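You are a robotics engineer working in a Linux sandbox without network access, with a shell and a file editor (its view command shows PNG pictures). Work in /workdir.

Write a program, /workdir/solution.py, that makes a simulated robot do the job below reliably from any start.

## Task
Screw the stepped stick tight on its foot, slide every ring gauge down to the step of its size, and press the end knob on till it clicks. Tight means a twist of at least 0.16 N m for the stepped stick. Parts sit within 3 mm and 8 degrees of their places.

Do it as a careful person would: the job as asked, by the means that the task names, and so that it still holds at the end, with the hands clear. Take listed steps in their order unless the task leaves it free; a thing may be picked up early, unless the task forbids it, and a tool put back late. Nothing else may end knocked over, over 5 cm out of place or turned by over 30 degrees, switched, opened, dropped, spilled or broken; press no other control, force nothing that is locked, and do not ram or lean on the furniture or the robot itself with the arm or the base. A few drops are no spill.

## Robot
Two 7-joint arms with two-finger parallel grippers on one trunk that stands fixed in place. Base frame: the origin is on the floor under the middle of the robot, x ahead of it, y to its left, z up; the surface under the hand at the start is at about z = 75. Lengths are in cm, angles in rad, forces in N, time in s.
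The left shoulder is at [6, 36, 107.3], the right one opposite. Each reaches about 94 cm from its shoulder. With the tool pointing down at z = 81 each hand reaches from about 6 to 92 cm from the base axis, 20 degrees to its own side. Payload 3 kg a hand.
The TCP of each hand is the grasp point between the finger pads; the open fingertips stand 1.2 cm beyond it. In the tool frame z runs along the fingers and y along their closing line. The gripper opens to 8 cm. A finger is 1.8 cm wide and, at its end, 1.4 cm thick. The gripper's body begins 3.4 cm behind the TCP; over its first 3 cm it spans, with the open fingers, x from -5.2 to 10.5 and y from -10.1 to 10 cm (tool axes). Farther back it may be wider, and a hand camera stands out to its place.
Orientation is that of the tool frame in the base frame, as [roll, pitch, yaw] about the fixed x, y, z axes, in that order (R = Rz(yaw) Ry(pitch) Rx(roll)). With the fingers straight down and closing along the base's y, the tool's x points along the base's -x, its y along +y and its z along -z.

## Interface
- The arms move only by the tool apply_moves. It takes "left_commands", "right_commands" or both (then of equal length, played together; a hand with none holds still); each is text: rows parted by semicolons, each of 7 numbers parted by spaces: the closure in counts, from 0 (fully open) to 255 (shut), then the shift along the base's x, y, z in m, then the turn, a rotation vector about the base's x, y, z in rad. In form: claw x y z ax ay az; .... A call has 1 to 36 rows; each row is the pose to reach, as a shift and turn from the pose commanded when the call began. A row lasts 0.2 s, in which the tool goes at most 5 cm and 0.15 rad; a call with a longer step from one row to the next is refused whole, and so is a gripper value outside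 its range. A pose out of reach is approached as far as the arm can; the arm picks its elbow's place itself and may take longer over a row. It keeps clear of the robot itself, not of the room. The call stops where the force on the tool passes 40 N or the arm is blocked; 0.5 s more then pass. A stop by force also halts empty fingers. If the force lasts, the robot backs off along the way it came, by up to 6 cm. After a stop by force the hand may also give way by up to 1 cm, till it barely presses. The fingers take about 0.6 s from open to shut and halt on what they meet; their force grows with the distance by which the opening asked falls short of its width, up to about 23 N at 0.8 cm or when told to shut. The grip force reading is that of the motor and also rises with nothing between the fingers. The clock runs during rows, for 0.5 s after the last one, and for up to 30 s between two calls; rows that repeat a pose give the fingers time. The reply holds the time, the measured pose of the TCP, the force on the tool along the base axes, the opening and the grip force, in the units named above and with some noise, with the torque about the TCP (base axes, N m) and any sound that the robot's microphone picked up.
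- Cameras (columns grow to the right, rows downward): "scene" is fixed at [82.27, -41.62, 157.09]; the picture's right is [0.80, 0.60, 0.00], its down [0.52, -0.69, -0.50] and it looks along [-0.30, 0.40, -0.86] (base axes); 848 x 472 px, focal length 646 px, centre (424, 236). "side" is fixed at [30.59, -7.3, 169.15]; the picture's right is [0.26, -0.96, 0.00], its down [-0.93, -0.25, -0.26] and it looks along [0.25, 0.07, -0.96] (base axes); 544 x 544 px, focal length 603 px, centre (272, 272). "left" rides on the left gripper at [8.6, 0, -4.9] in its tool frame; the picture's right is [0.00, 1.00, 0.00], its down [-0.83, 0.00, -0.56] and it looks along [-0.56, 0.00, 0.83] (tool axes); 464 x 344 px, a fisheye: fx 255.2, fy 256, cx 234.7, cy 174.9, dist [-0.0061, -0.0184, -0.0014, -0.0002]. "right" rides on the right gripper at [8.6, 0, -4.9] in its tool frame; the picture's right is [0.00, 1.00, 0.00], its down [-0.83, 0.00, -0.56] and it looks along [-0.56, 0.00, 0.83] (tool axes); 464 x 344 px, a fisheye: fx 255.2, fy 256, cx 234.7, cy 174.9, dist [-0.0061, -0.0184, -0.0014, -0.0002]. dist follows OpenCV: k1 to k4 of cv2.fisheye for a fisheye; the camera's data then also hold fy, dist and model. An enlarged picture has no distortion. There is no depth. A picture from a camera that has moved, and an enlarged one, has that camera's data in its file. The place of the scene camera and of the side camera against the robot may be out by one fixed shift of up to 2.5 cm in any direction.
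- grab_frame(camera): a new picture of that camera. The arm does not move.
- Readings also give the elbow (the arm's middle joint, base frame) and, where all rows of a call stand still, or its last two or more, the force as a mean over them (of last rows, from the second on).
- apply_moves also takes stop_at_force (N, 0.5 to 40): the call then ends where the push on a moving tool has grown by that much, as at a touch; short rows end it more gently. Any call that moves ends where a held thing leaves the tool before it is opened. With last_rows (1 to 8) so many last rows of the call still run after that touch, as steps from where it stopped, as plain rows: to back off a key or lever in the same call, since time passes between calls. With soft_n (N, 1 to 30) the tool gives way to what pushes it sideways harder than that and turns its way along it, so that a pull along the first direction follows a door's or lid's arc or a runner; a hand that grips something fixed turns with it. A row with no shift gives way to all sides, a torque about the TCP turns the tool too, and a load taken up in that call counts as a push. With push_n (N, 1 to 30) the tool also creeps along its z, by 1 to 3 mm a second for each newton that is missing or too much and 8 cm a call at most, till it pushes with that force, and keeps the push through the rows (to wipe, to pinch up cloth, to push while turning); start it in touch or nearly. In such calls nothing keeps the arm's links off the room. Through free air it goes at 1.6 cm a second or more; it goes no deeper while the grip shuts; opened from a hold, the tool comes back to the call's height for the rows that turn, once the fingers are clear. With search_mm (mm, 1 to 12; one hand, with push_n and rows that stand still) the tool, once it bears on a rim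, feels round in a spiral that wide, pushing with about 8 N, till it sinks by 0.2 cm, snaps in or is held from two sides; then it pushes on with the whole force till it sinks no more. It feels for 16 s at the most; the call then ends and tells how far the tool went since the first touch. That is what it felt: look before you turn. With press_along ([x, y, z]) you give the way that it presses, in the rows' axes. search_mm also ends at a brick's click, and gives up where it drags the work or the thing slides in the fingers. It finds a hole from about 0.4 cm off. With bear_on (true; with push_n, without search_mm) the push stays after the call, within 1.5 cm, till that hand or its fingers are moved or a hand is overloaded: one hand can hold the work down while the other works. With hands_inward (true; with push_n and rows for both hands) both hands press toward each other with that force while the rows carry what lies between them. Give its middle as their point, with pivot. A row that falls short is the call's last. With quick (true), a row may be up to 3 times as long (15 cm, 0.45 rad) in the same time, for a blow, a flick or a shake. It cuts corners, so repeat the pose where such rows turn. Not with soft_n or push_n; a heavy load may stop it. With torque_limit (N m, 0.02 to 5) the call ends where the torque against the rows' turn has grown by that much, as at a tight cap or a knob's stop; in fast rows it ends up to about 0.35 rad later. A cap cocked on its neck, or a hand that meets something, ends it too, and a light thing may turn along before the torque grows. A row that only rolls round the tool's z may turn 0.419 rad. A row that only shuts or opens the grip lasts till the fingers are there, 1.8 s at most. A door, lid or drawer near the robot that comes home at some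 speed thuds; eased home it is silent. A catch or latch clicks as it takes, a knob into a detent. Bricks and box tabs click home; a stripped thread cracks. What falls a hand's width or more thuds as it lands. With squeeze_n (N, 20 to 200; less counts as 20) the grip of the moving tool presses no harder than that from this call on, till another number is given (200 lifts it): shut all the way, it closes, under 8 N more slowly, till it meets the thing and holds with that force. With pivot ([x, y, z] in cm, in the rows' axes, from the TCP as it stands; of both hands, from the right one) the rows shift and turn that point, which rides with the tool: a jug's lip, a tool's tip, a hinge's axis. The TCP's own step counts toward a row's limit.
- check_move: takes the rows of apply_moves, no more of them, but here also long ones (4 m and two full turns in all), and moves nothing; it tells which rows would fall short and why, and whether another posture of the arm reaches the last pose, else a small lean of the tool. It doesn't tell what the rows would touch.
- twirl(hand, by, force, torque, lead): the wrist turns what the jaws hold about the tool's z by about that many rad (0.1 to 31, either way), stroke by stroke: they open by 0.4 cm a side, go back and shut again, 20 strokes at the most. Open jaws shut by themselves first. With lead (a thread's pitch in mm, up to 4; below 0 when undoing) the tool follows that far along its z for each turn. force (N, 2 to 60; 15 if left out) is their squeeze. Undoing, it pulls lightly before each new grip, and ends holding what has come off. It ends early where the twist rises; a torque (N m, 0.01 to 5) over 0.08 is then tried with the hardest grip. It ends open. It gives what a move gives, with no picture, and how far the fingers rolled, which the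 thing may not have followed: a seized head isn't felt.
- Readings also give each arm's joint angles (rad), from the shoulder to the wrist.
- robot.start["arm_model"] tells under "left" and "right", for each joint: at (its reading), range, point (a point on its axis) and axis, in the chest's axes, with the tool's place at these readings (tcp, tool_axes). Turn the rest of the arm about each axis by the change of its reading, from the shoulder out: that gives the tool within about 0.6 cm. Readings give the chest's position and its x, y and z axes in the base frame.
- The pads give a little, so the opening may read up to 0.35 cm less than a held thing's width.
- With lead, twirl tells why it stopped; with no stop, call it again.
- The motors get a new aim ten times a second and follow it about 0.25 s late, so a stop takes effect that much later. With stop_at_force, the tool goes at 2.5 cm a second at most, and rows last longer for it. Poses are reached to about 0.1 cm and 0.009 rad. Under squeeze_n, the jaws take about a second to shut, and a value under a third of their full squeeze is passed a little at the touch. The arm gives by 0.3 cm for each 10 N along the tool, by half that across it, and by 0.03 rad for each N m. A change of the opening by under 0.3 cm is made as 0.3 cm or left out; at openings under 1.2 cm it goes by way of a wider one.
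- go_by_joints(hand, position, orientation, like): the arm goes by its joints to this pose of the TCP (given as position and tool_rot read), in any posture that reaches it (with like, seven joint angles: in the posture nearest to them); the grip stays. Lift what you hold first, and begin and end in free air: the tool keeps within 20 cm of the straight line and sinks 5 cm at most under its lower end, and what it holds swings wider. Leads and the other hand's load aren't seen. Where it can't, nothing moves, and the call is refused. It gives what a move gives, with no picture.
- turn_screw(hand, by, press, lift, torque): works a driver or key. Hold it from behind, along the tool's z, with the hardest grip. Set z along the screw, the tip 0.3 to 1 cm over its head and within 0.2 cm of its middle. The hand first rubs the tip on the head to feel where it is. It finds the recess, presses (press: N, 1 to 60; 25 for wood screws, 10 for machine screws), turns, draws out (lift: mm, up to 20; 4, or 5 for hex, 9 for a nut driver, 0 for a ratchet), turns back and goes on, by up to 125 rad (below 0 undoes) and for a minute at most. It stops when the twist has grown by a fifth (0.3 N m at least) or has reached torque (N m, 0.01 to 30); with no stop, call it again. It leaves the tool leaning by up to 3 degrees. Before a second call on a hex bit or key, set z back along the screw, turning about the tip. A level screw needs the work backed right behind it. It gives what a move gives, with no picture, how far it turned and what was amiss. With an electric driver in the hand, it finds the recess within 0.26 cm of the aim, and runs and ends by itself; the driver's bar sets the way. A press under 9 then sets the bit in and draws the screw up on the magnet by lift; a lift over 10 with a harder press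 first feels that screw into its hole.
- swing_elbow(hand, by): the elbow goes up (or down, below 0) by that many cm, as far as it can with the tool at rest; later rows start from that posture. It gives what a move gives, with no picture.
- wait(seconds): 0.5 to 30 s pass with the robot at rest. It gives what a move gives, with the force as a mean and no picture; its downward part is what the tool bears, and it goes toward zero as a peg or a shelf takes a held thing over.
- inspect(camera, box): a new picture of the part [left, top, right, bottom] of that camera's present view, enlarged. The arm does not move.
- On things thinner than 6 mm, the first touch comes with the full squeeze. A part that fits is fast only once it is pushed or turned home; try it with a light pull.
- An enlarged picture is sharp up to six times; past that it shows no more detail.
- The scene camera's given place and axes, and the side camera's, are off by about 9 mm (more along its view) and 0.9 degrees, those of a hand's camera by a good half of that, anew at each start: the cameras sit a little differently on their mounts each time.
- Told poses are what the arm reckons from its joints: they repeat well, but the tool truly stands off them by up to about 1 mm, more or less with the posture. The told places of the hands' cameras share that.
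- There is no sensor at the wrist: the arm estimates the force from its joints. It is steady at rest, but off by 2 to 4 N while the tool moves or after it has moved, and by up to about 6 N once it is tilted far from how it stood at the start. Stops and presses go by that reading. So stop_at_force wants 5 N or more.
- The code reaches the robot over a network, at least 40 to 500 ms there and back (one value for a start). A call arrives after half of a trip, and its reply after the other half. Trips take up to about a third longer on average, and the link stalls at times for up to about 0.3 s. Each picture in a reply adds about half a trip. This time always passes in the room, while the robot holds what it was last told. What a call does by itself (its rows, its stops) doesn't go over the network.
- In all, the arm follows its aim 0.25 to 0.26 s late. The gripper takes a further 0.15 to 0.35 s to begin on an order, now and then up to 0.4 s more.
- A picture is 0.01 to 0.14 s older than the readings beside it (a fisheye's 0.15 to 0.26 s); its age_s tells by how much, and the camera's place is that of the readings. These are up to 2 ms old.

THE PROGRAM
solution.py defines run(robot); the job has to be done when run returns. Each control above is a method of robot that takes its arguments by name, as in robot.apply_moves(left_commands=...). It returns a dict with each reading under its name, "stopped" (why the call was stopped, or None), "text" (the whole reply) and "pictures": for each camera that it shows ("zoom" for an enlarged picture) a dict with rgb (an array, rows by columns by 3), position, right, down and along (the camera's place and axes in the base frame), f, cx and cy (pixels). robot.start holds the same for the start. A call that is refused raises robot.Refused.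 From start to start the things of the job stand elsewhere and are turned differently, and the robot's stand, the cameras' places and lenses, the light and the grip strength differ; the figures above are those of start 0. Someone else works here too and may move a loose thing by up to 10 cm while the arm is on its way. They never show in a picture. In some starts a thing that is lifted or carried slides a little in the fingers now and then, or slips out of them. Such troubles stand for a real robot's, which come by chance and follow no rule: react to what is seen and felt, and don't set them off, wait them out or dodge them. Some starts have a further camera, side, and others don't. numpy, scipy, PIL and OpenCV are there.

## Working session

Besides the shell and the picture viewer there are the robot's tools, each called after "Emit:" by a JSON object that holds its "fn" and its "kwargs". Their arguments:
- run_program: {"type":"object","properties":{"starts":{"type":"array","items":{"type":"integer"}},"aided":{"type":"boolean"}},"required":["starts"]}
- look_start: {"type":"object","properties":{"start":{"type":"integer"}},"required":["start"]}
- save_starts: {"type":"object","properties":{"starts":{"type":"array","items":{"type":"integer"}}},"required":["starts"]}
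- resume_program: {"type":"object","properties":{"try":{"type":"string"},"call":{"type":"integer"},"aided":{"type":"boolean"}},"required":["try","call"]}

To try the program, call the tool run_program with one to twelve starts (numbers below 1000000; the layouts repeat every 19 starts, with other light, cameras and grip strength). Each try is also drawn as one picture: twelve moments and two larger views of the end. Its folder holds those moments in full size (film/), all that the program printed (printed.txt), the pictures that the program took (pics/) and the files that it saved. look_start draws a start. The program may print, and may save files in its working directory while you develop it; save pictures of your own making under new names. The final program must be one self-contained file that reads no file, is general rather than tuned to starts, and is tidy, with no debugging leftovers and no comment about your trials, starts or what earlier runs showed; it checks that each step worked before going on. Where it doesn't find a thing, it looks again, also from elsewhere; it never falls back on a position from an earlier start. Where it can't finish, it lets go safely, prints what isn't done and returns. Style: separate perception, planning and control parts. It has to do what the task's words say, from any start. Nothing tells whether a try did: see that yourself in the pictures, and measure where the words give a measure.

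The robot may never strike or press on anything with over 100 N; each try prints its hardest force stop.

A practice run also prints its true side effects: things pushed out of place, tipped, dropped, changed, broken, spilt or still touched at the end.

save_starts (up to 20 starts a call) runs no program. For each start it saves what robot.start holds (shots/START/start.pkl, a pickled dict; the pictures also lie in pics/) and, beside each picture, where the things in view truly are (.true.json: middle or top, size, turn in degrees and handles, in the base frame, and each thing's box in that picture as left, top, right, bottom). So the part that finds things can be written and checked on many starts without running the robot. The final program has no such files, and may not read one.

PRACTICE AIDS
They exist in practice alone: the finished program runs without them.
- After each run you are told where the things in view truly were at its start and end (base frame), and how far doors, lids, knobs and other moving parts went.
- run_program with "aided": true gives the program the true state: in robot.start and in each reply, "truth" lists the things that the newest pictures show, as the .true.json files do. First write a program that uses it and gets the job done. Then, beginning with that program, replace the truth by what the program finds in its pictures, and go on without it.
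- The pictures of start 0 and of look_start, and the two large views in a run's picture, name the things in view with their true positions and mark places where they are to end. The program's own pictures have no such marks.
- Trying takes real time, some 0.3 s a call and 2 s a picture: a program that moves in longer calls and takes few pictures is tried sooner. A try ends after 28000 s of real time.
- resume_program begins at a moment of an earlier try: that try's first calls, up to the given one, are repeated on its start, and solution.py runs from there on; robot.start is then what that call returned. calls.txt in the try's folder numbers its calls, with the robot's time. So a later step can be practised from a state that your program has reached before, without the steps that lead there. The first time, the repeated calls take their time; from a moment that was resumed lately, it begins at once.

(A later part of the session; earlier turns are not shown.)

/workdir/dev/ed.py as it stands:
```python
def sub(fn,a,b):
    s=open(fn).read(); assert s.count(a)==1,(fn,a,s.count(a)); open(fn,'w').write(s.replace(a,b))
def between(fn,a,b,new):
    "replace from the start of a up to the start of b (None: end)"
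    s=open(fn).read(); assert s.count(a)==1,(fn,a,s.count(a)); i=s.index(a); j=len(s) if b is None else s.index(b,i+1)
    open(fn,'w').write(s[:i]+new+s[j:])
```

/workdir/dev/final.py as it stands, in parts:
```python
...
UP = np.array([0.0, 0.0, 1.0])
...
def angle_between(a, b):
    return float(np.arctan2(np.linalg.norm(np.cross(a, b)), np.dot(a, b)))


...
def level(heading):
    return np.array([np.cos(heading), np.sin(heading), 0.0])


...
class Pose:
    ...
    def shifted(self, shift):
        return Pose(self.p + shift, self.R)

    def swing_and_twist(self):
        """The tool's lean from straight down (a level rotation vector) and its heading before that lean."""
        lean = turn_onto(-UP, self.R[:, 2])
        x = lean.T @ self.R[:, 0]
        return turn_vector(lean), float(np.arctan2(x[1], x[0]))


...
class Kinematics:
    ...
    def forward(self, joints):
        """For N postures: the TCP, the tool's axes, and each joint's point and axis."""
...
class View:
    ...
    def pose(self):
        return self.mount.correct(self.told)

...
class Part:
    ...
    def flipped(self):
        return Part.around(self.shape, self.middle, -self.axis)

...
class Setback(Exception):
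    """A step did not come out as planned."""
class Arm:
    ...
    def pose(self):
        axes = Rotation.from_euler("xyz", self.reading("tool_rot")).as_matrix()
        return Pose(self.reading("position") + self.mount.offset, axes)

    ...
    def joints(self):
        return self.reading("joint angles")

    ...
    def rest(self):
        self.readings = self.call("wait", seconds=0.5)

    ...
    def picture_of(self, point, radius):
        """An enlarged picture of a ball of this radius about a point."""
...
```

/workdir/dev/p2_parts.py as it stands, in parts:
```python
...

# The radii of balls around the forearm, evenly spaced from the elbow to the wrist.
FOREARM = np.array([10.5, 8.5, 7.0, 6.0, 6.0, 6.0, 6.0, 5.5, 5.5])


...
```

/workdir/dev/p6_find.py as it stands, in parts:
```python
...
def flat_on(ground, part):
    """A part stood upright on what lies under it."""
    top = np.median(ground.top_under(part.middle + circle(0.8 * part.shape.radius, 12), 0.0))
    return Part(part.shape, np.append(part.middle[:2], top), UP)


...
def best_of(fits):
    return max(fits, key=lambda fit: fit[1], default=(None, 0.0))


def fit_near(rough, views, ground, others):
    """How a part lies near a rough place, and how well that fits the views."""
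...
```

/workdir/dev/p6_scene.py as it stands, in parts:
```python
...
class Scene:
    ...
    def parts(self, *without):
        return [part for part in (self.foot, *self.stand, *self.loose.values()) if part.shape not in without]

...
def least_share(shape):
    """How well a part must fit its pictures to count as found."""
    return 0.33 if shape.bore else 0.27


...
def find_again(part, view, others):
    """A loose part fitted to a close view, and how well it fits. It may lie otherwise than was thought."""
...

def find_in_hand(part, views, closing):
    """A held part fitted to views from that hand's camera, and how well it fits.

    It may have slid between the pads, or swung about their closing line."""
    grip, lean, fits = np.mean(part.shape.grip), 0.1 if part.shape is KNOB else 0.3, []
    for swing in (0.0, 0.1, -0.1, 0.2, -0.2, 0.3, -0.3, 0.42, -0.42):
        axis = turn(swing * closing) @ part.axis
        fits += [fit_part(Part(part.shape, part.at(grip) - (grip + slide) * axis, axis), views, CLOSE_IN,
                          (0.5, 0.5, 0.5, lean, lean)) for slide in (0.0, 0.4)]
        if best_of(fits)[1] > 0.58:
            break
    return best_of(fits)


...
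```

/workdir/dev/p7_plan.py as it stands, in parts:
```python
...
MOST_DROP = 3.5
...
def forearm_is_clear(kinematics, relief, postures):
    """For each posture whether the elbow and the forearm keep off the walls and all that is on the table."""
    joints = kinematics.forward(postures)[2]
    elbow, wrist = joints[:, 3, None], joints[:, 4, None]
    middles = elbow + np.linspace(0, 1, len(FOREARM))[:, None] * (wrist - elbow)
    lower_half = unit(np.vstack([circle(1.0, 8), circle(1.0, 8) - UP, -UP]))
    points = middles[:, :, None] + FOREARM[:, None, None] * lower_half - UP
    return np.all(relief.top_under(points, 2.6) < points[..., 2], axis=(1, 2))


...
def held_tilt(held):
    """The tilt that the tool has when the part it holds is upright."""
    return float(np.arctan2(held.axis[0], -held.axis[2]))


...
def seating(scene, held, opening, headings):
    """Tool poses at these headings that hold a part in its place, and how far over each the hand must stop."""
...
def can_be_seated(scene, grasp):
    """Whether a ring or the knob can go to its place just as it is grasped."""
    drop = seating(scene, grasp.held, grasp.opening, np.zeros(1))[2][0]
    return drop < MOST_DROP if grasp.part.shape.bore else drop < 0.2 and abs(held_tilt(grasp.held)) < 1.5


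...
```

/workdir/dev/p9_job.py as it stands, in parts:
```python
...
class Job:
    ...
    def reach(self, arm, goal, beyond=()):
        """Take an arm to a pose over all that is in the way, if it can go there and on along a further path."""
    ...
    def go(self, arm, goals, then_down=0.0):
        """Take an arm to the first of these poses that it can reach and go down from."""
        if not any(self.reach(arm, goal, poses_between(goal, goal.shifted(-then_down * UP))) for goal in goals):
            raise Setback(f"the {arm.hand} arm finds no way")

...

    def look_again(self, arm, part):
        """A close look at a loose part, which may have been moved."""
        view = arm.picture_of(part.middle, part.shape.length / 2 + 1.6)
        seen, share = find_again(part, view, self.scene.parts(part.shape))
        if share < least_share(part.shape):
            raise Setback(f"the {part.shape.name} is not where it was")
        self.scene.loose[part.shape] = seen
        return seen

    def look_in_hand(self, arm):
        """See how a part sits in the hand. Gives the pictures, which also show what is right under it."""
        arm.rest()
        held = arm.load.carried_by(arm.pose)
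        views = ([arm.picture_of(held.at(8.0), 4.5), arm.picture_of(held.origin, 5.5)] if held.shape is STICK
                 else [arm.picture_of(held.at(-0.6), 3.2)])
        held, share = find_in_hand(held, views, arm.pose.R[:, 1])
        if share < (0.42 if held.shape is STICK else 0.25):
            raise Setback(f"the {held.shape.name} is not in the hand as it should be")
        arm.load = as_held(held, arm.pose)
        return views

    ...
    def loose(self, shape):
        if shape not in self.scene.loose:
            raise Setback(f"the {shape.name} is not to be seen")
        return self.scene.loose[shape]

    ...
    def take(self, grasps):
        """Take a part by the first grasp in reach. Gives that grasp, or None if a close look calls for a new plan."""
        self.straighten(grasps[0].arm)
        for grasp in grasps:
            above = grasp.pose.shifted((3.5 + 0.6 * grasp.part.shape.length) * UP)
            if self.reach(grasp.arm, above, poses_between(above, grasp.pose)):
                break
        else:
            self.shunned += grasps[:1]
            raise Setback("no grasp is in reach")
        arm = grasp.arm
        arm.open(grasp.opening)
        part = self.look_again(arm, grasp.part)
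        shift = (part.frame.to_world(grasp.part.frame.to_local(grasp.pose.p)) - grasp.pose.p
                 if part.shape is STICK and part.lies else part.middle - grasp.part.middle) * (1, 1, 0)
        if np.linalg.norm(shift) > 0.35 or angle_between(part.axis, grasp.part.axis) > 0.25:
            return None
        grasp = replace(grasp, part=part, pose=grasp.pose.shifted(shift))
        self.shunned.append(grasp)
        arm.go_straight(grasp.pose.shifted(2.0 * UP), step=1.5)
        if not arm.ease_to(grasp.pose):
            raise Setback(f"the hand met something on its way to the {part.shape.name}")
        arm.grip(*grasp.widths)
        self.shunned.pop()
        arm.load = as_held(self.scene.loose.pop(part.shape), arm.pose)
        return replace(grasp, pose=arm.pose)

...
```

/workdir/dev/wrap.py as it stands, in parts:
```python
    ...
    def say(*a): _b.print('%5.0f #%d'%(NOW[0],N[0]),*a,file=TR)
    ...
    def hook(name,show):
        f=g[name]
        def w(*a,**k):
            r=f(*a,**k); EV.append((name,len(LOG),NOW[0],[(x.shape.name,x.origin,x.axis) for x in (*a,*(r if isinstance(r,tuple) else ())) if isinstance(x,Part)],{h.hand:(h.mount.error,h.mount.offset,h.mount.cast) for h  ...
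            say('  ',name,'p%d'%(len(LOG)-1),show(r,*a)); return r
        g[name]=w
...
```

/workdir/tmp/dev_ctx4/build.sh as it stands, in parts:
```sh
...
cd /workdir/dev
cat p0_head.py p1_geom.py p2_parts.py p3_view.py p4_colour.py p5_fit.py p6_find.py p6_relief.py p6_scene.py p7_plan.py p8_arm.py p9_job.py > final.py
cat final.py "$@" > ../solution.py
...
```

```bash
cd /workdir/dev; head -c 3500 ../runs/042_start950012/trace.txt; echo; cat wrap.py
```

```text
    0 #0 survey 
   93 #80 take_posture right [ 0.9  -0.46 -0.58] -> [ 0.34 -0.38 -0.08] at [ 48. -25. 110.]
  136 #108    calibrate [(array([ 0.12, -0.12, -1.14,  0.  ,  0.01, -0.  ]), array([ 0.06, -0.05,  0.  ])), (array([-0.61,  0.06, -0.15, -0.  ,  0.01, -0.01]), array([-0.06,  0.05,  0.  ]))]
  136 #108    read_scene p48 foot [65.5   1.47 75.  ] step [58.4 -9.  76.2] 96; blue [66.5  6.3 76.2] 30; oran [49.8  3.4 75.4] 0; gree [59.2  9.4 75.4] 0; purp [75.7  0.2 75.4] 0; yell [75.4  6.8 75.4] 0; red  [ 78.4 -13.8  75.9] 26; teal [ 47.3 -12.   76.1] 7; end  [52.4 17.5 76. ] 0 MISSING []
  136 #108 mount_stick 
  136 #108 put_aside blue ring gauge
  169 #112    find_again p49 blue r 0.88 moved[-0.02  0.02 -0.01] tilt 31.1 err[0.01 0.   0.09] tilt 31/31
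  175 #115    take left h-101 t-7 c1.6 w2.83 z77.24
  183 #119      down 2.05 of 2.00  F [-0.4  0.   1.7] over -3.32
  186 #122    find_again p50 blue r 0.94 moved[-0.02  0.07  0.  ] tilt 0.0 err[0.03 0.03 0.05] tilt 0/0
  186 #122 mount_stick 
  186 #122 put_aside stepped stick
  205 #130    find_again p51 steppe 0.74 moved[ 0.11 -0.02 -0.01] tilt 96.0 err[-0.02 -0.04 -0.01] tilt 96/96
  212 #133    take right h-14 t96 c0.1 w2.09 z76.76
  219 #137      down 1.98 of 2.00  F [-1.2  1.3 -3.8] over 0.35
  224 #140    find_again p52 steppe 0.75 moved[ 0.04 -0.07 -0.01] tilt 96.0 err[-0.    0.04 -0.01] tilt 96/96
  224 #140 mount_stick 
  228 #144    find_again p53 steppe 0.67 moved[-0.02  0.01 -0.02] tilt 96.0 err[-0.04  0.03 -0.03] tilt 96/96
  235 #147    take right h-59 t96 c0.3 w1.11 z76.39
  242 #151    find_in_hand p55 steppe 0.66 moved[ 0.08 -0.27 -0.26] tilt 0.6 err[-0.02 -0.    0.  ] tilt 1/1
  250 #157    find_in_hand p57 steppe 0.70 moved[-0.06 -0.   -0.  ] tilt 0.4 err[ 0.06 -0.06  0.09] tilt 0/0
  250 #157    axis_as_seen p57 [-0.03  0.01  0.  ]
  256 #159      down 1.70 of 2.32 TOUCH F [ 0.1 -0.5 -2.5] over 0.62
  257 #160 screw_stick 
  265 #164    stick_on_foot p58 0.5669691165799122
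  272 #168      down 3.48 of 3.50  F [0.9 1.  0.6] 
  334 #169     twirl None ['fingers rolled: 18.326', 'strokes: 7']
  390 #170     twirl it turns too hard, or the strokes slip, at about 0.20 N m ['fingers rolled: 7.069', 'strokes: 6', 'stopped: it turns too hard, or the strokes slip, at about 0.20 N m']
  397 #175    stick_on_foot p59 0.04699050588101272
  397 #175 tighten_collar 
  457 #200    has_turned p62 (np.False_, 0.88)
  457 #200 slide_on_ring blue ring gauge
  465 #204    find_again p63 blue r 0.74 moved[-0.1   0.01  0.  ] tilt 0.0 err[-0.07  0.04  0.05] tilt 0/0
  471 #207    take left h20 t38 c1.4 w2.80 z76.54
  478 #212    find_in_hand p64 blue r 0.76 moved[-0.06  0.01 -0.05] tilt 1.4 err[-0.05 -0.02 -0.11] tilt 1/0
  478 #212    axis_as_seen p64 [-0.01  0.    0.  ]
  486 #214      down 11.78 of 11.80  F [ 1.5 -1.5 -1.1] over 1.56
  496 #219    find_on_stick p65 blue r 0.70 over 0.02 err[ 0.04 -0.02 -0.03] tilt 2/0
  496 #219 slide_on_ring orange ring gauge
  504 #223    find_again p66 orange 0.81 moved[ 0.22 -0.02  0.  ] tilt 0.0 err[ 0.   -0.03  0.05] tilt 0/0
  511 #226    take left h10 t38 c1.6 w2.65 z76.53
  517 #231    find_in_hand p67 orange 0.68 moved[-0.06  0.01 -0.11] tilt 0.9 err[-0.02 -0.01 -0.13] tilt 1/0
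  517 #231    axis_as_seen p67 [-0.    0.02  0.  ]
  525 #233      down 10.26 of 11.57 TOUCH F [ 1.9 -0.4 -0.9] over 1.39
  535 #238    find_on_stick p68 orange 0.88 over -0.01 err[-0.   -0.03  0.04] tilt 2/1
  535 #238 slide_on_ring green ring gauge
  543 #242    f


# ---- dev wrapper (not part of the final program)
import pickle as _pk, time as _tm, sys as _sys, traceback as _tb
_run=run; STOP_ON_BLOCK=True
def run(robot):
    LOG=[]; T={t['name']:t for t in robot.start.get('truth',[]) or []}; NOW=[0.0]; N=[0]; ELB={'left':[],'right':[]}; EV=[]; CALLS=[]
    np.set_printoptions(precision=2,suppress=True,linewidth=250)
    import builtins as _b; TR=open('trace.txt','w',buffering=1)
    def say(*a): _b.print('%5.0f #%d'%(NOW[0],N[0]),*a,file=TR)
    def both(*a): _b.print(' '.join(map(str,a))[:110]); _b.print(*a,file=TR)
    globals()['print']=both
    class R:
        Refused=robot.Refused; start=robot.start
        def __getattr__(s,n):
            def f(**k):
                r=getattr(robot,n)(**k); N[0]+=1
                CALLS.append((n,k,{a:b for a,b in r.items() if a not in('pictures','truth')}))
                if 't' in r:
                    NOW[0]=r['t']
                    for h in ELB: ELB[h].append(r[h+'_elbow'])
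                for t in r.get('truth',[]) or []: T[t['name']]=t
                for cam,p in (r.get('pictures') or {}).items():
                    fr=_sys._getframe(3); tag=fr.f_code.co_name
                    if tag[0]=='<': tag=fr.f_back.f_code.co_name
                    LOG.append(dict({a:b for a,b in p.items() if a!='rgb'},png=cv2.imencode('.jpg',p['rgb'][:,:,::-1],[1,97])[1],cam=k.get('camera'),tag=tag,t=NOW[0],truth=r.get('truth')))
                ex=[l for l in r['text'].split('\n') if l.startswith('heard')]
                if n=='twirl': ex=[l for l in r['text'].split('\n') if not l.startswith(('t:','left_','right_','chest'))]
                if (r.get('stopped') and 'as much as' not in r['stopped']) or ex: say('   ',n,r.get('stopped'),ex)
                if 'blocked' in (r.get('stopped') or ''):
                    say({a:np.array(b) for a,b in r.items() if a.endswith(('position','rot','angles','elbow','force'))})
                    if STOP_ON_BLOCK: raise KeyError('blocked')
                return r
            return f
    g=globals()
    def err(p):
        t=T.get(p.shape.name)
        return '' if t is None or 'truth' not in robot.start else ' err%s tilt %.0f/%s'%(p.middle-t['centre'],np.degrees(p.tilt),t['tilt'])
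    def hook(name,show):
        f=g[name]
        def w(*a,**k):
            r=f(*a,**k); EV.append((name,len(LOG),NOW[0],[(x.shape.name,x.origin,x.axis) for x in (*a,*(r if isinstance(r,tuple) else ())) if isinstance(x,Part)],{h.hand:(h.mount.error,h.mount.offset,h.mount.cast) for h in JOB[0].arms}))
            say('  ',name,'p%d'%(len(LOG)-1),show(r,*a)); return r
        g[name]=w
    mv=lambda r,p,*a:'%s %.2f moved%s tilt %.1f%s'%(p.shape.name[:6],r[1],r[0].origin-p.origin,np.degrees(r[0].tilt),err(r[0]))
    hook('find_again',mv); hook('find_in_hand',mv); hook('axis_as_seen',lambda r,*a:r)
    hook('stick_on_foot',lambda r,*a:r); hook('find_on_stick',lambda r,v,s,st:'%s %.2f over %.2f%s'%(s.name[:6],r[1],r[0].origin[2]-st.origin[2]-s.seat,err(r[0])))
    hook('has_turned',lambda r,a,b,s:(r,round(float(unit(ink_on_stick(a,s).ravel())@unit(ink_on_stick(b,s).ravel())),2)))
    hook('read_scene',lambda r,*a:'foot %s '%r.foot.origin+'; '.join('%s %s %.0f'%(s.name[:4],p.middle.round(1),np.degrees(p.tilt)) for s,p in r.loose.items())+' MISSING %s'%[s.name for s in LOOSE[len(r.stand):] if s not in r.loose])
    JOB=[None]
    def meth(cls,name,before=None,after=None):
        f=getattr(cls,name)
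        def w(self,*a,**k):
            if cls is Job: JOB[0]=self
            if before and not (name=='take_posture' and self.pose.p[2]>117): say(name,before(self,*a,**k))
            r=f(self,*a,**k)
            if after: say('  ',name,after(self,r,*a,**k))
            return r
        setattr(cls,name,w)
    meth(Job,'in_turn')
    for n in ('survey','mount_stick','screw_stick','tighten_collar','put_on_knob','press_knob','recover'): meth(Job,n,lambda s:'')
    meth(Job,'slide_on_ring',lambda s,r:r.name); meth(Job,'lead_down',lambda s,r:r.name); meth(Job,'put_aside',lambda s,p:p.shape.name)
    meth(Job,'calibrate',after=lambda s,r:[(a.mount.error,a.mount.offset) for a in s.arms])
    meth(Job,'take',after=lambda s,r,gs:r and '%s h%.0f t%.0f c%.1f w%.2f z%.2f'%(r.arm.hand,np.degrees(r.pose.swing_and_twist()[1]),np.degrees(held_tilt(r.held)),r.cost,r.arm.width,r.pose.p[2]))
    meth(Job,'straighten',after=lambda s,r,a:'%.0f'%elbow_astray(a)) if 0 else None
    meth(Arm,'take_posture',lambda s,j:'' if 0 else '%s %s -> %s at %s'%(s.hand,s.joints[:3],j[:3],s.pose.p.round(0)))
    f0=Arm.rise
    def rise(self,height,step=3.0,touch=None):
        z=self.pose.p[2]; r=f0(self,height,step,touch)
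        if touch or -0.3<height<0: say('     down %.2f of %.2f'%(z-self.pose.p[2],-height),'TOUCH' if r else '','F',self.reading('force'),'' if not self.load or not JOB[0].scene else 'over %.2f'%(self.pose.to_world(self.load.origin)[2]-JOB[0].scene.place_of(self.load.shape).origin[2]))
        return r
    Arm.rise=rise
    meth(Arm,'feel_down',after=lambda s,r,f:[l for l in s.readings['text'].split('\n') if 'since the first' in l or l.startswith('stopped')])
    if STOP_ON_BLOCK:
        fin=Job.finish; Job.finish=lambda s: None if _sys.exc_info()[0] else fin(s)
    try: _run(R())
    except Exception: _tb.print_exc(file=_sys.stdout)
    finally:
        _pk.dump(dict(log=LOG,ev=EV,calls=CALLS,start={k:v for k,v in robot.start.items()}),open('log.pkl','wb'))
        E={h:np.array(v) for h,v in ELB.items()}
        say('END pics',len(LOG),'cpu %.0f'%_tm.process_time(),'elbow ymax %.0f ymin %.0f zmin %.0f'%(E['left'][:,1].max(),E['right'][:,1].min(),min(e[:,2].min() for e in E.values())))
```

```bash
cd /workdir/dev; cat p8_arm.py; cat p1_geom.py
```

```text
# ======================================================================================================
# Control
# ======================================================================================================

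class Setback(Exception):
    """A step did not come out as planned."""


class Arm:
    """One arm with its gripper and camera. Its poses are in the frame that both arms share."""

    FULL_OPENING = 8.0
    MOST_ROWS = 36
    SMALLEST_BOX = 78

    def __init__(self, robot, hand):
        start = robot.start
        self.robot, self.hand, self.readings = robot, hand, start
        self.side = 1 if hand == "left" else -1
        self.parking = Pose(np.array([42.0, 36.0 * self.side, 118.0]), tool_axes(np.pi, 0.0))
        self.mount = Mount()
        self.kinematics = Kinematics(start["arm_model"][hand], start["chest position"], start["chest axes"])
        self.lens = start["pictures"][hand]
        camera = camera_pose(self.lens)
        self.camera = Pose(self.pose.to_local(camera.p), self.pose.R.T @ camera.R)
        self.opening, self.load = self.FULL_OPENING, None
        self.shut = self.parked = self.heard_click = False

    def reading(self, name):
        return np.array(self.readings[f"{self.hand}_{name}"], float)

    @property
    def pose(self):
        axes = Rotation.from_euler("xyz", self.reading("tool_rot")).as_matrix()
        return Pose(self.reading("position") + self.mount.offset, axes)

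    @property
    def joints(self):
        return self.reading("joint angles")

    @property
    def width(self):
        return float(self.reading("width"))

    def call(self, control, **arguments):
        try:
            reply = getattr(self.robot, control)(**arguments)
        except self.robot.Refused as refusal:
            raise Setback(f"{control} was refused: {refusal}") from None
        self.heard_click |= any(line.startswith("heard") and ("snap" in line or "click" in line)
                                for line in reply["text"].splitlines())
        return reply

    def rows(self, path):
        """The rows for a path, as the argument of a move."""
        now, closure = self.pose, 255 if self.shut else round(255 * (1 - self.opening / self.FULL_OPENING))
        rows, last = [], np.zeros(3)
        for pose in path:
            short = turn_vector(pose.R @ now.R.T)
            last = min(short, short - 2 * np.pi * unit(short), key=lambda vector: np.linalg.norm(vector - last))
            rows.append([*(pose.p - now.p) / 100, *last])
        return {f"{self.hand}_commands": ";".join(f"{closure} " + " ".join(f"{v:.5f}" for v in row) for row in rows)}

    def can_follow(self, path):
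        """Whether the robot itself finds that the arm reaches the poses of a path."""
        stride = -(-len(path) // self.MOST_ROWS)
        return "fall short" not in self.call("check_move", **self.rows(path[::-1][::stride][::-1]))["text"]

    def follow(self, path, touch=None):
        """Go along a path. With a touch (N), stop at such a push; tells whether that happened."""
        options = {"stop_at_force": touch} if touch else {}
        path, self.parked = list(path), False
        while path:
            now = self.pose
            leg = list(itertools.takewhile(lambda pose: np.linalg.norm(turn_vector(pose.R @ now.R.T)) < 2.8,
                                           path[:self.MOST_ROWS - 1]))
            path = path[len(leg):]
            self.readings = self.call("apply_moves", **self.rows(leg + leg[-1:]), **options)
            stopped = self.readings["stopped"]
            if stopped and touch and "the force on the tool" in stopped:
                return True
            if stopped:
                raise Setback(f"the {self.hand} arm was stopped: {stopped}")
            if np.linalg.norm(self.pose.p - leg[-1].p) > 1.2:
                raise Setback(f"the {self.hand} arm fell short")
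        return False

    def go_straight(self, goal, step=3.0, touch=None):
        return self.follow(poses_between(self.pose, goal, step=step), touch)

    def rise(self, height, step=3.0, touch=None):
        """Go straight up, or down if the height is below zero."""
        return self.go_straight(self.pose.shifted(height * UP), step, touch)

    def ease_to(self, goal):
        """Go straight to a pose close by things, the last bit slowly. Tells whether the hand got there."""
        near = goal.shifted(0.6 * unit(self.pose.p - goal.p))
        path = poses_between(self.pose, near, step=0.4) + poses_between(near, goal, step=0.12)
        return not self.follow(path, touch=7) or self.pose.p[2] < goal.p[2] + 0.3

    def feel_down(self, force):
        """Go down till the load bears on something, feel around for its hole, and push it home."""
        self.readings = self.call("apply_moves", **self.rows([self.pose] * 2), push_n=force, search_mm=5,
                                  press_along=[0, 0, -1])

    def set_fingers(self, shut):
        self.shut = shut
        self.readings = self.call("apply_moves", **self.rows([self.pose] * 3))

    def open(self, opening=None):
        """Let go, and open as wide as asked or as the fingers were before they shut."""
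        self.opening, self.load = opening or self.opening, None
        self.set_fingers(shut=False)

    def grip(self, least, most):
        """Shut the fingers on something whose width should lie between two bounds."""
        self.set_fingers(shut=True)
        if not least < self.width < most:
            raise Setback(f"the fingers shut to {self.width:.1f} cm instead of {least:.1f} to {most:.1f} cm")

    def take_posture(self, joints):
        """Change to another posture with the tool at the same pose."""
        if np.abs(joints - self.joints).max() > 0.08:
            self.readings = self.call("go_by_joints", hand=self.hand, position=self.reading("position").tolist(),
                                      orientation=self.reading("tool_rot").tolist(), like=joints.tolist())
            if self.readings["stopped"] or np.abs(joints - self.joints).max() > 0.2:
                raise Setback(f"the {self.hand} arm did not take the posture asked")

    def rest(self):
        self.readings = self.call("wait", seconds=0.5)

    def twirl(self, angle):
        self.readings = self.call("twirl", hand=self.hand, by=angle, force=20, torque=0.22, lead=THREAD_PITCH_MM)

    def picture_of(self, point, radius):
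        """An enlarged picture of a ball of this radius about a point."""
        pose, lens = self.pose.shifted(-self.mount.offset), self.lens
        local = self.mount.correct(Pose(pose.to_world(self.camera.p), pose.R @ self.camera.R)).to_local(point)
        size = np.array(lens["rgb"].shape[1::-1])
        half = np.clip(lens["f"] * np.arctan2(radius, np.linalg.norm(local)), self.SMALLEST_BOX / 2, size.min() / 2)
        centre = (lens["cx"], lens["cy"]) + lens["f"] * angle_between(local, UP) * unit(local[:2])
        centre = np.clip(centre, half, size - half)
        box = np.clip(np.round([centre - half, centre + half]), 0, size).astype(int).ravel().tolist()
        zoom = self.call("inspect", camera=self.hand, box=box)["pictures"]["zoom"]
        return View(zoom["rgb"], camera_pose(zoom), zoom["f"], (zoom["cx"], zoom["cy"]), self.mount)

# ======================================================================================================
# Geometry
# ======================================================================================================

UP = np.array([0.0, 0.0, 1.0])
FINGERS_DOWN = np.diag([1.0, -1.0, -1.0])
STRETCHED_ELBOW = 0.55


def unit(v):
    v = np.asarray(v, float)
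    return v / np.maximum(np.linalg.norm(v, axis=-1, keepdims=True), 1e-12)


def turn(vector):
    """Rotation matrix of a rotation vector."""
    return Rotation.from_rotvec(np.asarray(vector, float)).as_matrix()


def turn_vector(matrix):
    return Rotation.from_matrix(matrix).as_rotvec()


def turn_onto(a, b):
    """Shortest rotation that takes direction a onto direction b."""
    normal = np.cross(a, b)
    if np.linalg.norm(normal) < 1e-9:
        normal = across(a)[0]
    return turn(unit(normal) * angle_between(a, b))


def angle_between(a, b):
    return float(np.arctan2(np.linalg.norm(np.cross(a, b)), np.dot(a, b)))


def across(axis):
    """Two unit vectors square to the axis; the first is level."""
    first = np.cross(UP, axis)
    first = unit(first) if np.linalg.norm(first) > 1e-6 else np.array([1.0, 0.0, 0.0])
    return first, np.cross(axis, first)


def wrap(angle):
    return (angle + np.pi) % (2 * np.pi) - np.pi


def level(heading):
    return np.array([np.cos(heading), np.sin(heading), 0.0])


def tool_axes(heading, tilt):
    """Fingers down, camera toward the heading, then tilted so that the camera's side rises."""
    return turn(np.multiply.outer(heading, UP)) @ FINGERS_DOWN @ turn(np.multiply.outer(tilt, [0.0, 1.0, 0.0]))


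def all_pairs(first, second):
    """Every combination of two lists of degrees, as two arrays in rad."""
    return np.radians(np.array(list(itertools.product(first, second)), float).T)


@dataclass(frozen=True)
class Pose:
    p: np.ndarray
    R: np.ndarray

    def to_world(self, points):
        return np.asarray(points) @ self.R.T + self.p

    def to_local(self, points):
        return (np.asarray(points) - self.p) @ self.R

    def shifted(self, shift):
        return Pose(self.p + shift, self.R)

    def swing_and_twist(self):
        """The tool's lean from straight down (a level rotation vector) and its heading before that lean."""
        lean = turn_onto(-UP, self.R[:, 2])
        x = lean.T @ self.R[:, 0]
        return turn_vector(lean), float(np.arctan2(x[1], x[0]))


def poses_between(start, goal, laps=0, step=4.0, step_angle=0.13):
    """Evenly spaced poses after start up to goal; laps adds whole turns about the upright."""
    swing0, twist0 = start.swing_and_twist()
    swing1, twist1 = goal.swing_and_twist()
    twist = wrap(twist1 - twist0) + 2 * np.pi * laps
    angle = np.linalg.norm(swing1 - swing0) + abs(twist)
    count = int(max(1, np.ceil(np.linalg.norm(goal.p - start.p) / step), np.ceil(angle / step_angle)))
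    share = np.arange(1, count + 1)[:, None] / count
    axes = turn(swing0 + share * (swing1 - swing0)) @ turn((twist0 + share * twist) * UP) @ FINGERS_DOWN
    return [Pose(p, R) for p, R in zip(start.p + share * (goal.p - start.p), axes)]


class Kinematics:
    """One arm's joints, worked for many postures at a time."""

    def __init__(self, model, chest_position, chest_axes):
        chest = Pose(np.array(chest_position, float), np.array(chest_axes, float).T)
        self.rest = np.array(model["at"], float)
        self.low, self.high = np.array(model["range"], float).T
        self.points = chest.to_world(model["point"])
        self.axes = unit(np.array(model["axis"], float) @ chest.R.T)
        axes = Rotation.from_matrix(chest.R @ np.array(model["tool_axes"], float).T).as_matrix()
        self.tool = Pose(chest.to_world(model["tcp"]), axes)
        self.shoulder = self.points[0]
        self.cross = np.array([np.cross(axis, np.eye(3)).T for axis in self.axes])

    def forward(self, joints):
        """For N postures: the TCP, the tool's axes, and each joint's point and axis."""
        delta = np.atleast_2d(joints) - self.rest
        R = np.broadcast_to(np.eye(3), (len(delta), 3, 3))
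        shift = np.zeros((len(delta), 3))
        points, axes = np.empty((2, len(delta), 7, 3))
        for j, (point, axis, K) in enumerate(zip(self.points, self.axes, self.cross)):
            points[:, j], axes[:, j] = R @ point + shift, R @ axis
            angle = delta[:, j, None, None]
            R = R @ (np.eye(3) + np.sin(angle) * K + (1 - np.cos(angle)) * (K @ K))
            shift = points[:, j] - R @ point
        return R @ self.tool.p + shift, R @ self.tool.R, points, axes

    def solve(self, positions, rotations, seeds, rounds=12):
        """Postures near the seeds for N poses, and whether each is reached."""
        joints = np.array(np.broadcast_to(seeds, (len(positions), 7)))
        for _ in range(rounds + 1):
            tcp, R, points, axes = self.forward(joints)
            miss = np.hstack([(positions - tcp) / 30, turn_vector(rotations @ R.transpose(0, 2, 1))])
            size = np.linalg.norm(miss, axis=1)
            if size.max() < 1e-3:
                break
            J = np.concatenate([np.cross(axes, tcp[:, None] - points) / 30, axes], axis=2)
            gain = np.linalg.solve(J.transpose(0, 2, 1) @ J + 2e-3 * np.eye(6), miss[..., None])
            step = (J @ gain)[..., 0]
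            step *= np.minimum(1, 0.5 / np.maximum(np.abs(step).max(axis=1, keepdims=True), 1e-9))
            joints = np.clip(joints + step, self.low + 0.02, self.high - 0.02)
            joints[:, 3] = np.maximum(joints[:, 3], STRETCHED_ELBOW)
        return joints, size < 4e-3

    def slack(self, joints):
        """How far each posture is from a joint's end or a stretched elbow."""
        room = np.minimum(joints - self.low, self.high - joints).min(axis=-1)
        return np.minimum(room, joints[..., 3] - STRETCHED_ELBOW)

    def elbow_up(self, positions, rotations):
        """Postures with the elbow up for N poses, and whether each is reached."""
        wrist = positions - 20 * rotations[:, :, 2] - self.shoulder
        bearing = np.arctan2(wrist[:, 1], wrist[:, 0])
        seeds = np.tile([0.0, 0.5, 0.0, 1.7, 0.0, 1.1, 0.0], (len(positions), 1))
        seeds[:, 0] = bearing * np.sign(self.axes[0, 2])
        _, R, _, axes = self.forward(seeds)
        lean = np.cross(R[:, :, 2], rotations[:, :, 2])
        cosine = np.sum(R[:, :, 2] * rotations[:, :, 2], axis=1)
        R = turn(unit(lean) * np.arccos(np.clip(cosine, -1, 1))[:, None]) @ R
        roll = np.arctan2(np.sum(R[:, :, 1] * rotations[:, :, 0], axis=1),
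                          np.sum(R[:, :, 0] * rotations[:, :, 0], axis=1))
        middle = (self.low[6] + self.high[6]) / 2
        seeds[:, 6] = middle + wrap(roll * np.sign(self.axes[6] @ self.tool.R[:, 2]) - middle)
        return self.solve(positions, rotations, seeds, rounds=20)

    def swivelled(self, joints):
        """Postures close to this one that leave the tool where it is, the nearest to elbow up first."""
        tcp, R, _, _ = self.forward(joints)
        to_usual = (self.elbow_up(tcp, R)[0][0] - joints) * (1, 1, 1, 0, 0, 0, 0)
        seeds = joints + np.vstack([np.outer([1.0, 0.7, 0.4, 0.0], to_usual),
                                    np.outer([-0.3, 0.3, -0.6, 0.6, -0.9, 0.9], [1, 0, -1, 0, 0, 0, 0])])
        postures, reached = self.solve(tcp.repeat(len(seeds), axis=0), R.repeat(len(seeds), axis=0), seeds)
        sway = np.linalg.norm(self.forward((postures + joints) / 2)[0] - tcp, axis=1)
        close = reached & (sway < 6.0) & (np.abs(postures - joints).max(axis=1) < 1.4)
        return sorted(postures[close], key=lambda posture: np.linalg.norm((posture - joints - to_usual)[:3]))

    def along(self, joints, path):
        """The postures along a path of poses, or None if the arm can't follow it."""
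        postures = []
        for pose in path:
            joints, reached = self.solve(pose.p[None], pose.R[None], joints, rounds=6)
            if not reached[0]:
                return None
            postures.append(joints[0])
        return np.array(postures)
```

```bash
cd /workdir/dev; cat p6_relief.py; sed -n '/^class Part/,$p' p3_view.py; cat stress.py; cat ev.sh
```

```text
# ======================================================================================================
# Perception: how high things stand on the table
# ======================================================================================================

class Relief:
    """How high things reach above the table, cell by cell. The stand's upright parts keep their exact shape."""

    grid = Grid(5)
    WALL = 150.0

    def __init__(self, heights, stand=()):
        self.heights, self.stand, self.widened = heights, stand, {}

    def cells_of(self, points):
        cells = np.clip(np.rint(self.grid.pixel_of(points)).astype(int), 0, np.array(self.grid.shape[::-1]) - 1)
        return cells[..., 1], cells[..., 0]

    def with_parts(self, parts, stand=()):
        heights = self.heights.copy()
        for part in parts:
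            points = part.frame.to_world(part.shape.surface)
            np.maximum.at(heights, self.cells_of(points), points[:, 2] - TABLE)
        return Relief(heights, stand)

    def within(self, margin):
        """For each cell the greatest height within a margin of it."""
        if margin not in self.widened:
            self.widened[margin] = cv2.dilate(self.heights, self.grid.disc(margin))
        return self.widened[margin]

    def top_under(self, points, margin, off_stand=None):
        """The z of the highest thing within a margin of each point; the stand may have a margin of its own."""
        top = TABLE + self.within(margin)[self.cells_of(points)]
        if self.stand:
            distance = np.linalg.norm((points - self.stand[0].origin)[..., :2], axis=-1) - (off_stand or margin)
            for part in self.stand:
                near = distance < part.shape.radius
                top[near] = np.maximum(top[near], part.origin[2] + part.shape.height_at(distance[near]))
        return top

    def lowest(self, places, rotations, cloud, margin, off_stand=None):
        """For N tool poses the lowest z of the TCP at which a cloud of points (tool frame) clears everything."""
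        offsets = cloud.astype(np.float32) @ np.swapaxes(rotations, -1, -2).astype(np.float32)
        points = offsets + np.asarray(places, np.float32)[..., None, :]
        return np.max(self.top_under(points, margin, off_stand) - offsets[..., 2], axis=-1)


def unseen_relief(half_width):
    """What may be there before the first look: things higher than a leaflet, between two walls."""
    beside = np.abs(Relief.grid.points()[..., 1]) > half_width
    return Relief(np.where(beside, Relief.WALL, LEAFLET_TOP + 6).astype(np.float32))


def outside_board(points, sides):
    """How far points (in a board's own frame) lie outside its outline."""
    return np.max(np.abs(points[..., :2]) - np.array(sides) / 2, axis=-1)


def board_heights(overviews):
    """The heights of the boards, which are found as rectangles of lighter wood."""
    grid = Relief.grid
    tops = grid.points(BOARD_TOP)
    light = np.min([sample(np.where(looks_wooden(o) > 0.5, np.clip(lightness(o), 0.8, 2.0), 9).astype(np.float32),
                           o.pixel_of(tops)) for o in overviews], axis=0)
    light = np.log(np.where(light > 2.0, 1.0, light))
    around = grid.point_at(np.moveaxis(np.mgrid[-65:66, -65:66][::-1], 0, -1)) - grid.point_at([0, 0])
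    heights = np.zeros(grid.shape, np.float32)
    for sides, peg_top, pegs in BOARDS:
        finds = []
        for angle in np.radians(np.arange(0, 90 if sides[0] == sides[1] else 180, 1.5)):
            outside = outside_board(around @ turn(angle * UP), sides)
            edge = -np.clip(outside / 0.15, -1, 1) * (np.abs(outside) < 0.8)
            edge = np.where(edge > 0, edge / edge[edge > 0].sum(), edge / -edge[edge < 0].sum())
            _, score, _, pixel = cv2.minMaxLoc(cv2.filter2D(light, -1, edge.astype(np.float32)))
            finds.append((Pose(grid.point_at(pixel), turn(angle * UP)), score))
        pose, score = best_of(finds)
        if score > 0.2:
            local = pose.to_local(tops)[..., :2]
            board = outside_board(local, sides) < 0.05
            on_peg = np.linalg.norm(local[board][:, None] - pegs, axis=-1).min(axis=1) < PEG_RADIUS + 0.05
            heights[board], light[board] = np.where(on_peg, peg_top, BOARD_TOP), 0.0
    return heights


def free_of_clutter(overview, parts):
    """Where the overview shows the table, a board or one of the parts."""
    grid, known = overview.grid, np.zeros(overview.grid.shape, np.uint8)
    for part in parts:
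        pixels = overview.pixel_of(part.frame.to_world(part.shape.sparse_surface))
        cv2.fillConvexPoly(known, cv2.convexHull(np.rint(pixels).astype(np.int32)), 1)
    near_table = dilated(on_table(overview), grid.disc(0.3))
    free = near_table & ((looks_wooden(overview) > 0.5) | dilated(known, grid.disc(0.6)))
    return eroded(dilated(free, grid.disc(0.5)), grid.disc(0.5))


def clutter_heights(overviews, parts):
    """How high all else may be: up to where the table was seen through the air above it.

    Small things are not much higher than wide, and what hides all the table behind it leans back like a leaflet."""
    grid = Relief.grid
    masks = [free_of_clutter(overview, parts).astype(np.float32) for overview in overviews]
    heights = np.full(grid.shape, LEAFLET_TOP, np.float32)
    for height in (20, 15, 12, 10, 8, 7, 6, 5, 4, 3, 2, 1, 0):
        points = grid.points(height)
        for overview, mask in zip(overviews, masks):
            pixels = overview.pixel_of(points)
            inside = np.all((pixels >= 0) & (pixels < mask.shape[::-1]), axis=-1)
            heights[inside & (sample(mask, pixels) > 0.5)] = height
    bare = heights == 0
    half_width = cv2.dilate(ndimage.distance_transform_edt(~bare).astype(np.float32), grid.disc(4)) / grid.scale
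    behind = np.cumsum(bare[::-1], axis=0)[::-1] == 0
    leaning_back = 0.3 + LEAFLET_SLOPE * np.cumsum(behind, axis=0) / grid.scale
    leaning_back = cv2.dilate(leaning_back.astype(np.float32), np.ones((1, 2 * grid.scale + 1)))
    heights = np.minimum(heights, np.where(behind, leaning_back, 3.2 * half_width))
    heights[np.cumsum(bare, axis=0) == 0] = 0
    heights[:, bare.sum(axis=0) < 8 * grid.scale] = Relief.WALL
    return heights
class Part:
    """A turned part at a place: its shape, the middle of its lower end and its axis."""
    shape: Shape
    origin: np.ndarray
    axis: np.ndarray

    @classmethod
    def around(cls, shape, middle, axis):
        return cls(shape, middle - axis * shape.length / 2, axis)

    def at(self, height):
        return self.origin + height * self.axis

    @property
    def middle(self):
        return self.at(self.shape.length / 2)

    @property
    def tilt(self):
        return angle_between(self.axis, UP)

    @property
    def lies(self):
        return self.tilt > 0.6

    @property
    def frame(self):
        return Pose(self.origin, np.array([*across(self.axis), self.axis]).T)

    def flipped(self):
        return Part.around(self.shape, self.middle, -self.axis)

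    def moved(self, change):
        """Shifted by the first three numbers and leaned about its middle by the last two."""
        return Part.around(self.shape, self.middle + change[:3], unit(self.axis + change[3:] @ across(self.axis)))

    def seen_from(self, pose):
        return Part(self.shape, pose.to_local(self.origin), self.axis @ pose.R)

    def carried_by(self, pose):
        return Part(self.shape, pose.to_world(self.origin), pose.R @ self.axis)

    def hit_by(self, starts, rays):
        """Which of the rays meet the part."""
        frame = self.frame
        starts, rays = frame.to_local(starts)[..., None, :], (rays @ frame.R)[..., None, :]
        z, dz = starts[..., 2], np.where(np.abs(rays[..., 2]) < 1e-6, 1e-6, rays[..., 2])
        a, b, c = (np.sum((u * v)[..., :2], axis=-1) for u, v in ((rays, rays), (rays, starts), (starts, starts)))
        low, high, r_low, r_high = self.shape.slabs.T
        enter, leave = np.maximum(np.sort([(low - z) / dz, (high - z) / dz], axis=0), 0)
        slope = (r_high - r_low) / (high - low)
        r, dr = r_low + slope * (z - low), slope * dz
        A, B, C = a - dr ** 2, b - r * dr, c - r ** 2
        nearest = np.clip(-B / np.where(np.abs(A) < 1e-9, 1e-9, A), enter, leave)
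        within = np.any([(A * t + 2 * B) * t + C < 0 for t in (enter, leave, nearest)], axis=0)
        beside_bore = np.any([(a * t + 2 * b) * t + c > self.shape.bore ** 2 for t in (enter, leave)], axis=0)
        return np.any(within & beside_bore & (leave > enter), axis=-1)

    def rim_points(self, rims, spacing):
        """Points on rims, the rim's direction at each, and the direction that leads off the material."""
        frame = self.frame
        circles = [circle(1.0, int(np.clip(6.3 * radius / spacing, 16, 120))) @ frame.R.T for _, radius in rims]
        points = np.vstack([self.at(z) + radius * out for (z, radius), out in zip(rims, circles)])
        off = np.vstack([out * (-1 if radius == self.shape.bore else 1) for (_, radius), out in zip(rims, circles)])
        return points, np.cross(self.axis, off), off

    def silhouette(self, eye, spacing=0.12):
        """Points of the part's outline as seen from the eye, and the outward direction at each."""
        start = eye - self.origin
        height = start @ self.axis
        distance = max(np.linalg.norm(start - height * self.axis), 1e-6)
        toward = unit(start - height * self.axis)
        holes = [(0, self.shape.bore), (self.shape.length, self.shape.bore)] if self.shape.bore else []
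        points, tangents, _ = ([rows] for rows in self.rim_points([*self.shape.profile, *holes], spacing))
        for low, high, r_low, r_high in self.shape.slabs:
            slope = (r_high - r_low) / (high - low)
            cosine = (r_low + slope * (height - low)) / distance
            count = int((high - low) * distance / np.linalg.norm(start) / spacing)
            if abs(cosine) < 1 and count:
                z = low + (high - low) * (np.arange(count)[:, None] + 0.5) / count
                for sign in (1, -1):
                    out = cosine * toward + sign * np.sqrt(1 - cosine ** 2) * np.cross(self.axis, toward)
                    points.append(self.origin + z * self.axis + (r_low + slope * (z - low)) * out)
                    tangents.append(np.tile(self.axis + slope * out, (count, 1)))
        points, tangents = np.vstack(points), np.vstack(tangents)
        normals = unit(np.cross(points - eye, tangents))
        ahead, behind = (self.hit_by(eye, unit(points + nudge * normals - eye)) for nudge in (0.004, -0.004))
        normals[ahead] *= -1
        return points[ahead != behind], normals[ahead != behind]

    def visible_rims(self, eye, rims, spacing=0.12):
        """The points of these rims that the eye sees, and the direction off the material at each."""
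        points, tangents, off = self.rim_points(rims, spacing)
        back = unit(eye - points)
        normals = unit(np.cross(back, tangents))
        normals *= np.sign(np.sum(normals * off, axis=1))[:, None]
        seen = ~self.hit_by(points + 0.01 * back + 0.005 * off, back)
        return points[seen], normals[seen]

# ---- dev: induced drops
import random as _rnd
_ins, _fol = Job.insert, Arm.follow
DROP = dict(armed=False, n=0, rng=None)
def _insert(self, arm, least, most):
    if DROP['rng'] is None: DROP['rng'] = _rnd.Random(int(abs(self.scene.foot.origin[0])*1000) + 7)
    sh = arm.load.shape
    DROP['armed'] = DROP['n'] < 7 and DROP['rng'].random() < (0.3 if sh.bore else 0.6)
    try: return _ins(self, arm, least, most)
    finally: DROP['armed'] = False
def _follow(self, path, touch=None):
    if not (DROP['armed'] and self.load): return _fol(self, path, touch)
    path = list(path); DROP['armed'] = False; DROP['n'] += 1
    _fol(self, path[:DROP['rng'].randint(1, len(path))], touch)
    name, where = self.load.shape.name, self.load.carried_by(self.pose).middle
    self.set_fingers(False); self.set_fingers(True)
    raise Setback('INDUCED drop of %s at %s' % (name, where.round(1)))
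Job.insert, Arm.follow = _insert, _follow
#!/bin/sh
cd /workdir/runs
for r in "$@"; do echo == $r; grep -E "Setback|put_aside|lead_down|stopped in|take |END|blocked|press_knob|MISSING \['" $r/trace.txt | grep -v "it sank\|feel_down" | sed 's/read_scene.*MISSING/MISSING/' | cut -c1-150 | awk '/take /{ if (p) print; p=0; next} {print; p=1}'; done
```

```bash
cd /workdir/dev; python3 - <<'E'
from ed import *
sub('p2_parts.py','''# The radii of balls around the forearm, evenly spaced from the elbow to the wrist.
FOREARM = np.array([10.5, 8.5, 7.0, 6.0, 6.0, 6.0, 6.0, 5.5, 5.5])
''','''# The radii of balls around the forearm, evenly spaced from the elbow to the wrist, and of one more beside the wrist.
FOREARM, BESIDE_WRIST = np.array([10.5, 8.5, 7.0, 6.0, 6.0, 6.0, 6.0, 5.5, 5.5, 5.5]), 8.0
''')
sub('p7_plan.py','''    joints = kinematics.forward(postures)[2]
    elbow, wrist = joints[:, 3, None], joints[:, 4, None]
    middles = elbow + np.linspace(0, 1, len(FOREARM))[:, None] * (wrist - elbow)
''','''    _, _, joints, axes = kinematics.forward(postures)
    middles = np.stack([*np.linspace(joints[:, 3], joints[:, 4], len(FOREARM) - 1),
                        joints[:, 5] - BESIDE_WRIST * axes[:, 5]], axis=1)
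''')
sub('p7_plan.py','''    drop = seating(scene, grasp.held, grasp.opening, np.zeros(1))[2][0]
    return drop < MOST_DROP if grasp.part.shape.bore else drop < 0.2 and abs(held_tilt(grasp.held)) < 1.5
''','''    most_drop, most_tilt = (MOST_DROP, 1.05) if grasp.part.shape.bore else (0.2, 1.5)
    drop = seating(scene, grasp.held, grasp.opening, np.zeros(1))[2][0]
    return drop < most_drop and abs(held_tilt(grasp.held)) < most_tilt
''')
sub('p6_scene.py','''def find_in_hand(''','''def needs_second_look(part, share, ground):
    """Whether one view leaves it in doubt how a ring lies: how high it is, and which way it leans."""
    flat = part.tilt < 0.05 and abs(part.origin[2] - flat_on(ground, part).origin[2]) < 0.15
    return part.shape.bore > 0 and not (flat and share > 0.6)


def find_in_hand(''')
between('p9_job.py','    def look_again(','    def look_in_hand(','''    def look_again(self, arm, part):
        """A close look at a loose part, which may have been moved; from two places if one leaves a doubt."""
        radius, others, here = part.shape.length / 2 + 1.6, self.scene.parts(part.shape), arm.pose
        views = [arm.picture_of(part.middle, radius)]
        seen, share = find_again(part, views[0], others)
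        if share < least_share(part.shape):
            raise Setback(f"the {part.shape.name} is not where it was")
        aside = here.shifted(3.0 * UP - 6.0 * level(here.swing_and_twist()[1]))
        if needs_second_look(seen, share, self.scene.ground) and self.reach(arm, aside):
            arm.rest()
            views.append(arm.picture_of(seen.middle, radius))
            self.go(arm, [here])
            seen = best_of([fit_near(seen, views, self.scene.ground, others), (seen, least_share(seen.shape))])[0]
        self.scene.loose[part.shape] = seen.flipped() if seen.shape.bore and seen.axis @ part.axis < 0 else seen
        return self.scene.loose[part.shape]

''')
sub('p9_job.py','''part.middle - grasp.part.middle) * (1, 1, 0)
        if np.linalg.norm(shift) > 0.35 or angle_between(part.axis, grasp.part.axis) > 0.25:
            return None
        grasp = replace(grasp, part=part, pose=grasp.pose.shifted(shift))
''','''part.middle - grasp.part.middle)
        if np.linalg.norm(shift) > 0.35 or angle_between(part.axis, grasp.part.axis) > 0.25:
            return None
        grasp = replace(grasp, part=part, pose=grasp.pose.shifted(shift * (1, 1, 0)))
''')
sub('wrap.py',"hook('find_again',mv);","hook('find_again',mv); _fn=g['fit_near']\n    def fn(r,v,*a):\n        x=_fn(r,v,*a)\n        if len(v)==2 and _sys._getframe(1).f_code.co_name=='look_again': say('   second look p%d'%(len(LOG)-1),mv(x,r))\n        return x\n    g['fit_near']=fn\n   ")
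E
sed -n '/hook(.find_again/,+7p' wrap.py; sed -n '/^def fit_near/,/^def locate/p' p6_find.py; cat build.sh
```

```text
    hook('find_again',mv); _fn=g['fit_near']
    def fn(r,v,*a):
        x=_fn(r,v,*a)
        if len(v)==2 and _sys._getframe(1).f_code.co_name=='look_again': say('   second look p%d'%(len(LOG)-1),mv(x,r))
        return x
    g['fit_near']=fn
    hook('find_in_hand',mv); hook('axis_as_seen',lambda r,*a:r)
    hook('stick_on_foot',lambda r,*a:r); hook('find_on_stick',lambda r,v,s,st:'%s %.2f over %.2f%s'%(s.name[:6],r[1],r[0].origin[2]-st.origin[2]-s.seat,err(r[0])))
def fit_near(rough, views, ground, others):
    """How a part lies near a rough place, and how well that fits the views."""
    views = sharpest_views(views, rough.middle, rough.shape.length / 2 + 1.0)
    if not views:
        return rough, 0.0
    if rough.shape is STICK and rough.lies:
        fits = [settle_stick(lying_stick(rough, *rest), views, others) for rest in STICK_RESTS]
        return best_of((stick, share if is_borne(stick, ground) else 0.8 * share) for stick, share in fits)
    flat = rough
    for _ in range(2):
        flat, share = settle(flat_on(ground, flat), views, others, LEVEL)
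    if share > 0.75 or rough.shape is STICK:
        return flat, share
    fits = [settle(way, views, others, (1, 1, 1, 0.5, 0.5)) for way in other_ways_to_lie(rough)]
    other, better = best_of((part, 0.0 if is_sunk(grounded(part), ground) else fit) for part, fit in fits)
    propped = other.lies or 2 * other.shape.radius * np.sin(other.tilt) > LOWEST_PROP
    differs = propped or other.middle[2] > flat.middle[2] + 0.5
    return (grounded(other), better) if differs and better > share + 0.08 else (flat, share)


def locate(roughs, views, ground, others):
#!/bin/sh
cd /workdir/dev
cat p0_head.py p1_geom.py p2_parts.py p3_view.py p4_colour.py p5_fit.py p6_find.py p6_relief.py p6_scene.py p7_plan.py p8_arm.py p9_job.py > final.py
cat final.py "$@" > ../solution.py
python3 -c "import runpy; runpy.run_path('/workdir/solution.py')" && wc -l final.py
```

```bash
cd /workdir/dev; python3 - <<'E'
from ed import *
sub('p9_job.py','''        self.scene.loose[part.shape] = seen.flipped() if seen.shape.bore and seen.axis @ part.axis < 0 else seen
        return self.scene.loose[part.shape]
''','''        if seen.shape.bore and seen.axis @ part.axis < -0.9:
            seen = seen.flipped()
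        self.scene.loose[part.shape] = seen
        return seen
''')
sub('p9_job.py','if np.linalg.norm(shift) > 0.35 or angle_between','if np.linalg.norm(shift / (0.35, 0.35, 0.2)) > 1 or angle_between')
E
awk 'length>120' p?_*.py; ./build.sh wrap.py
```

```text
2319 final.py
```

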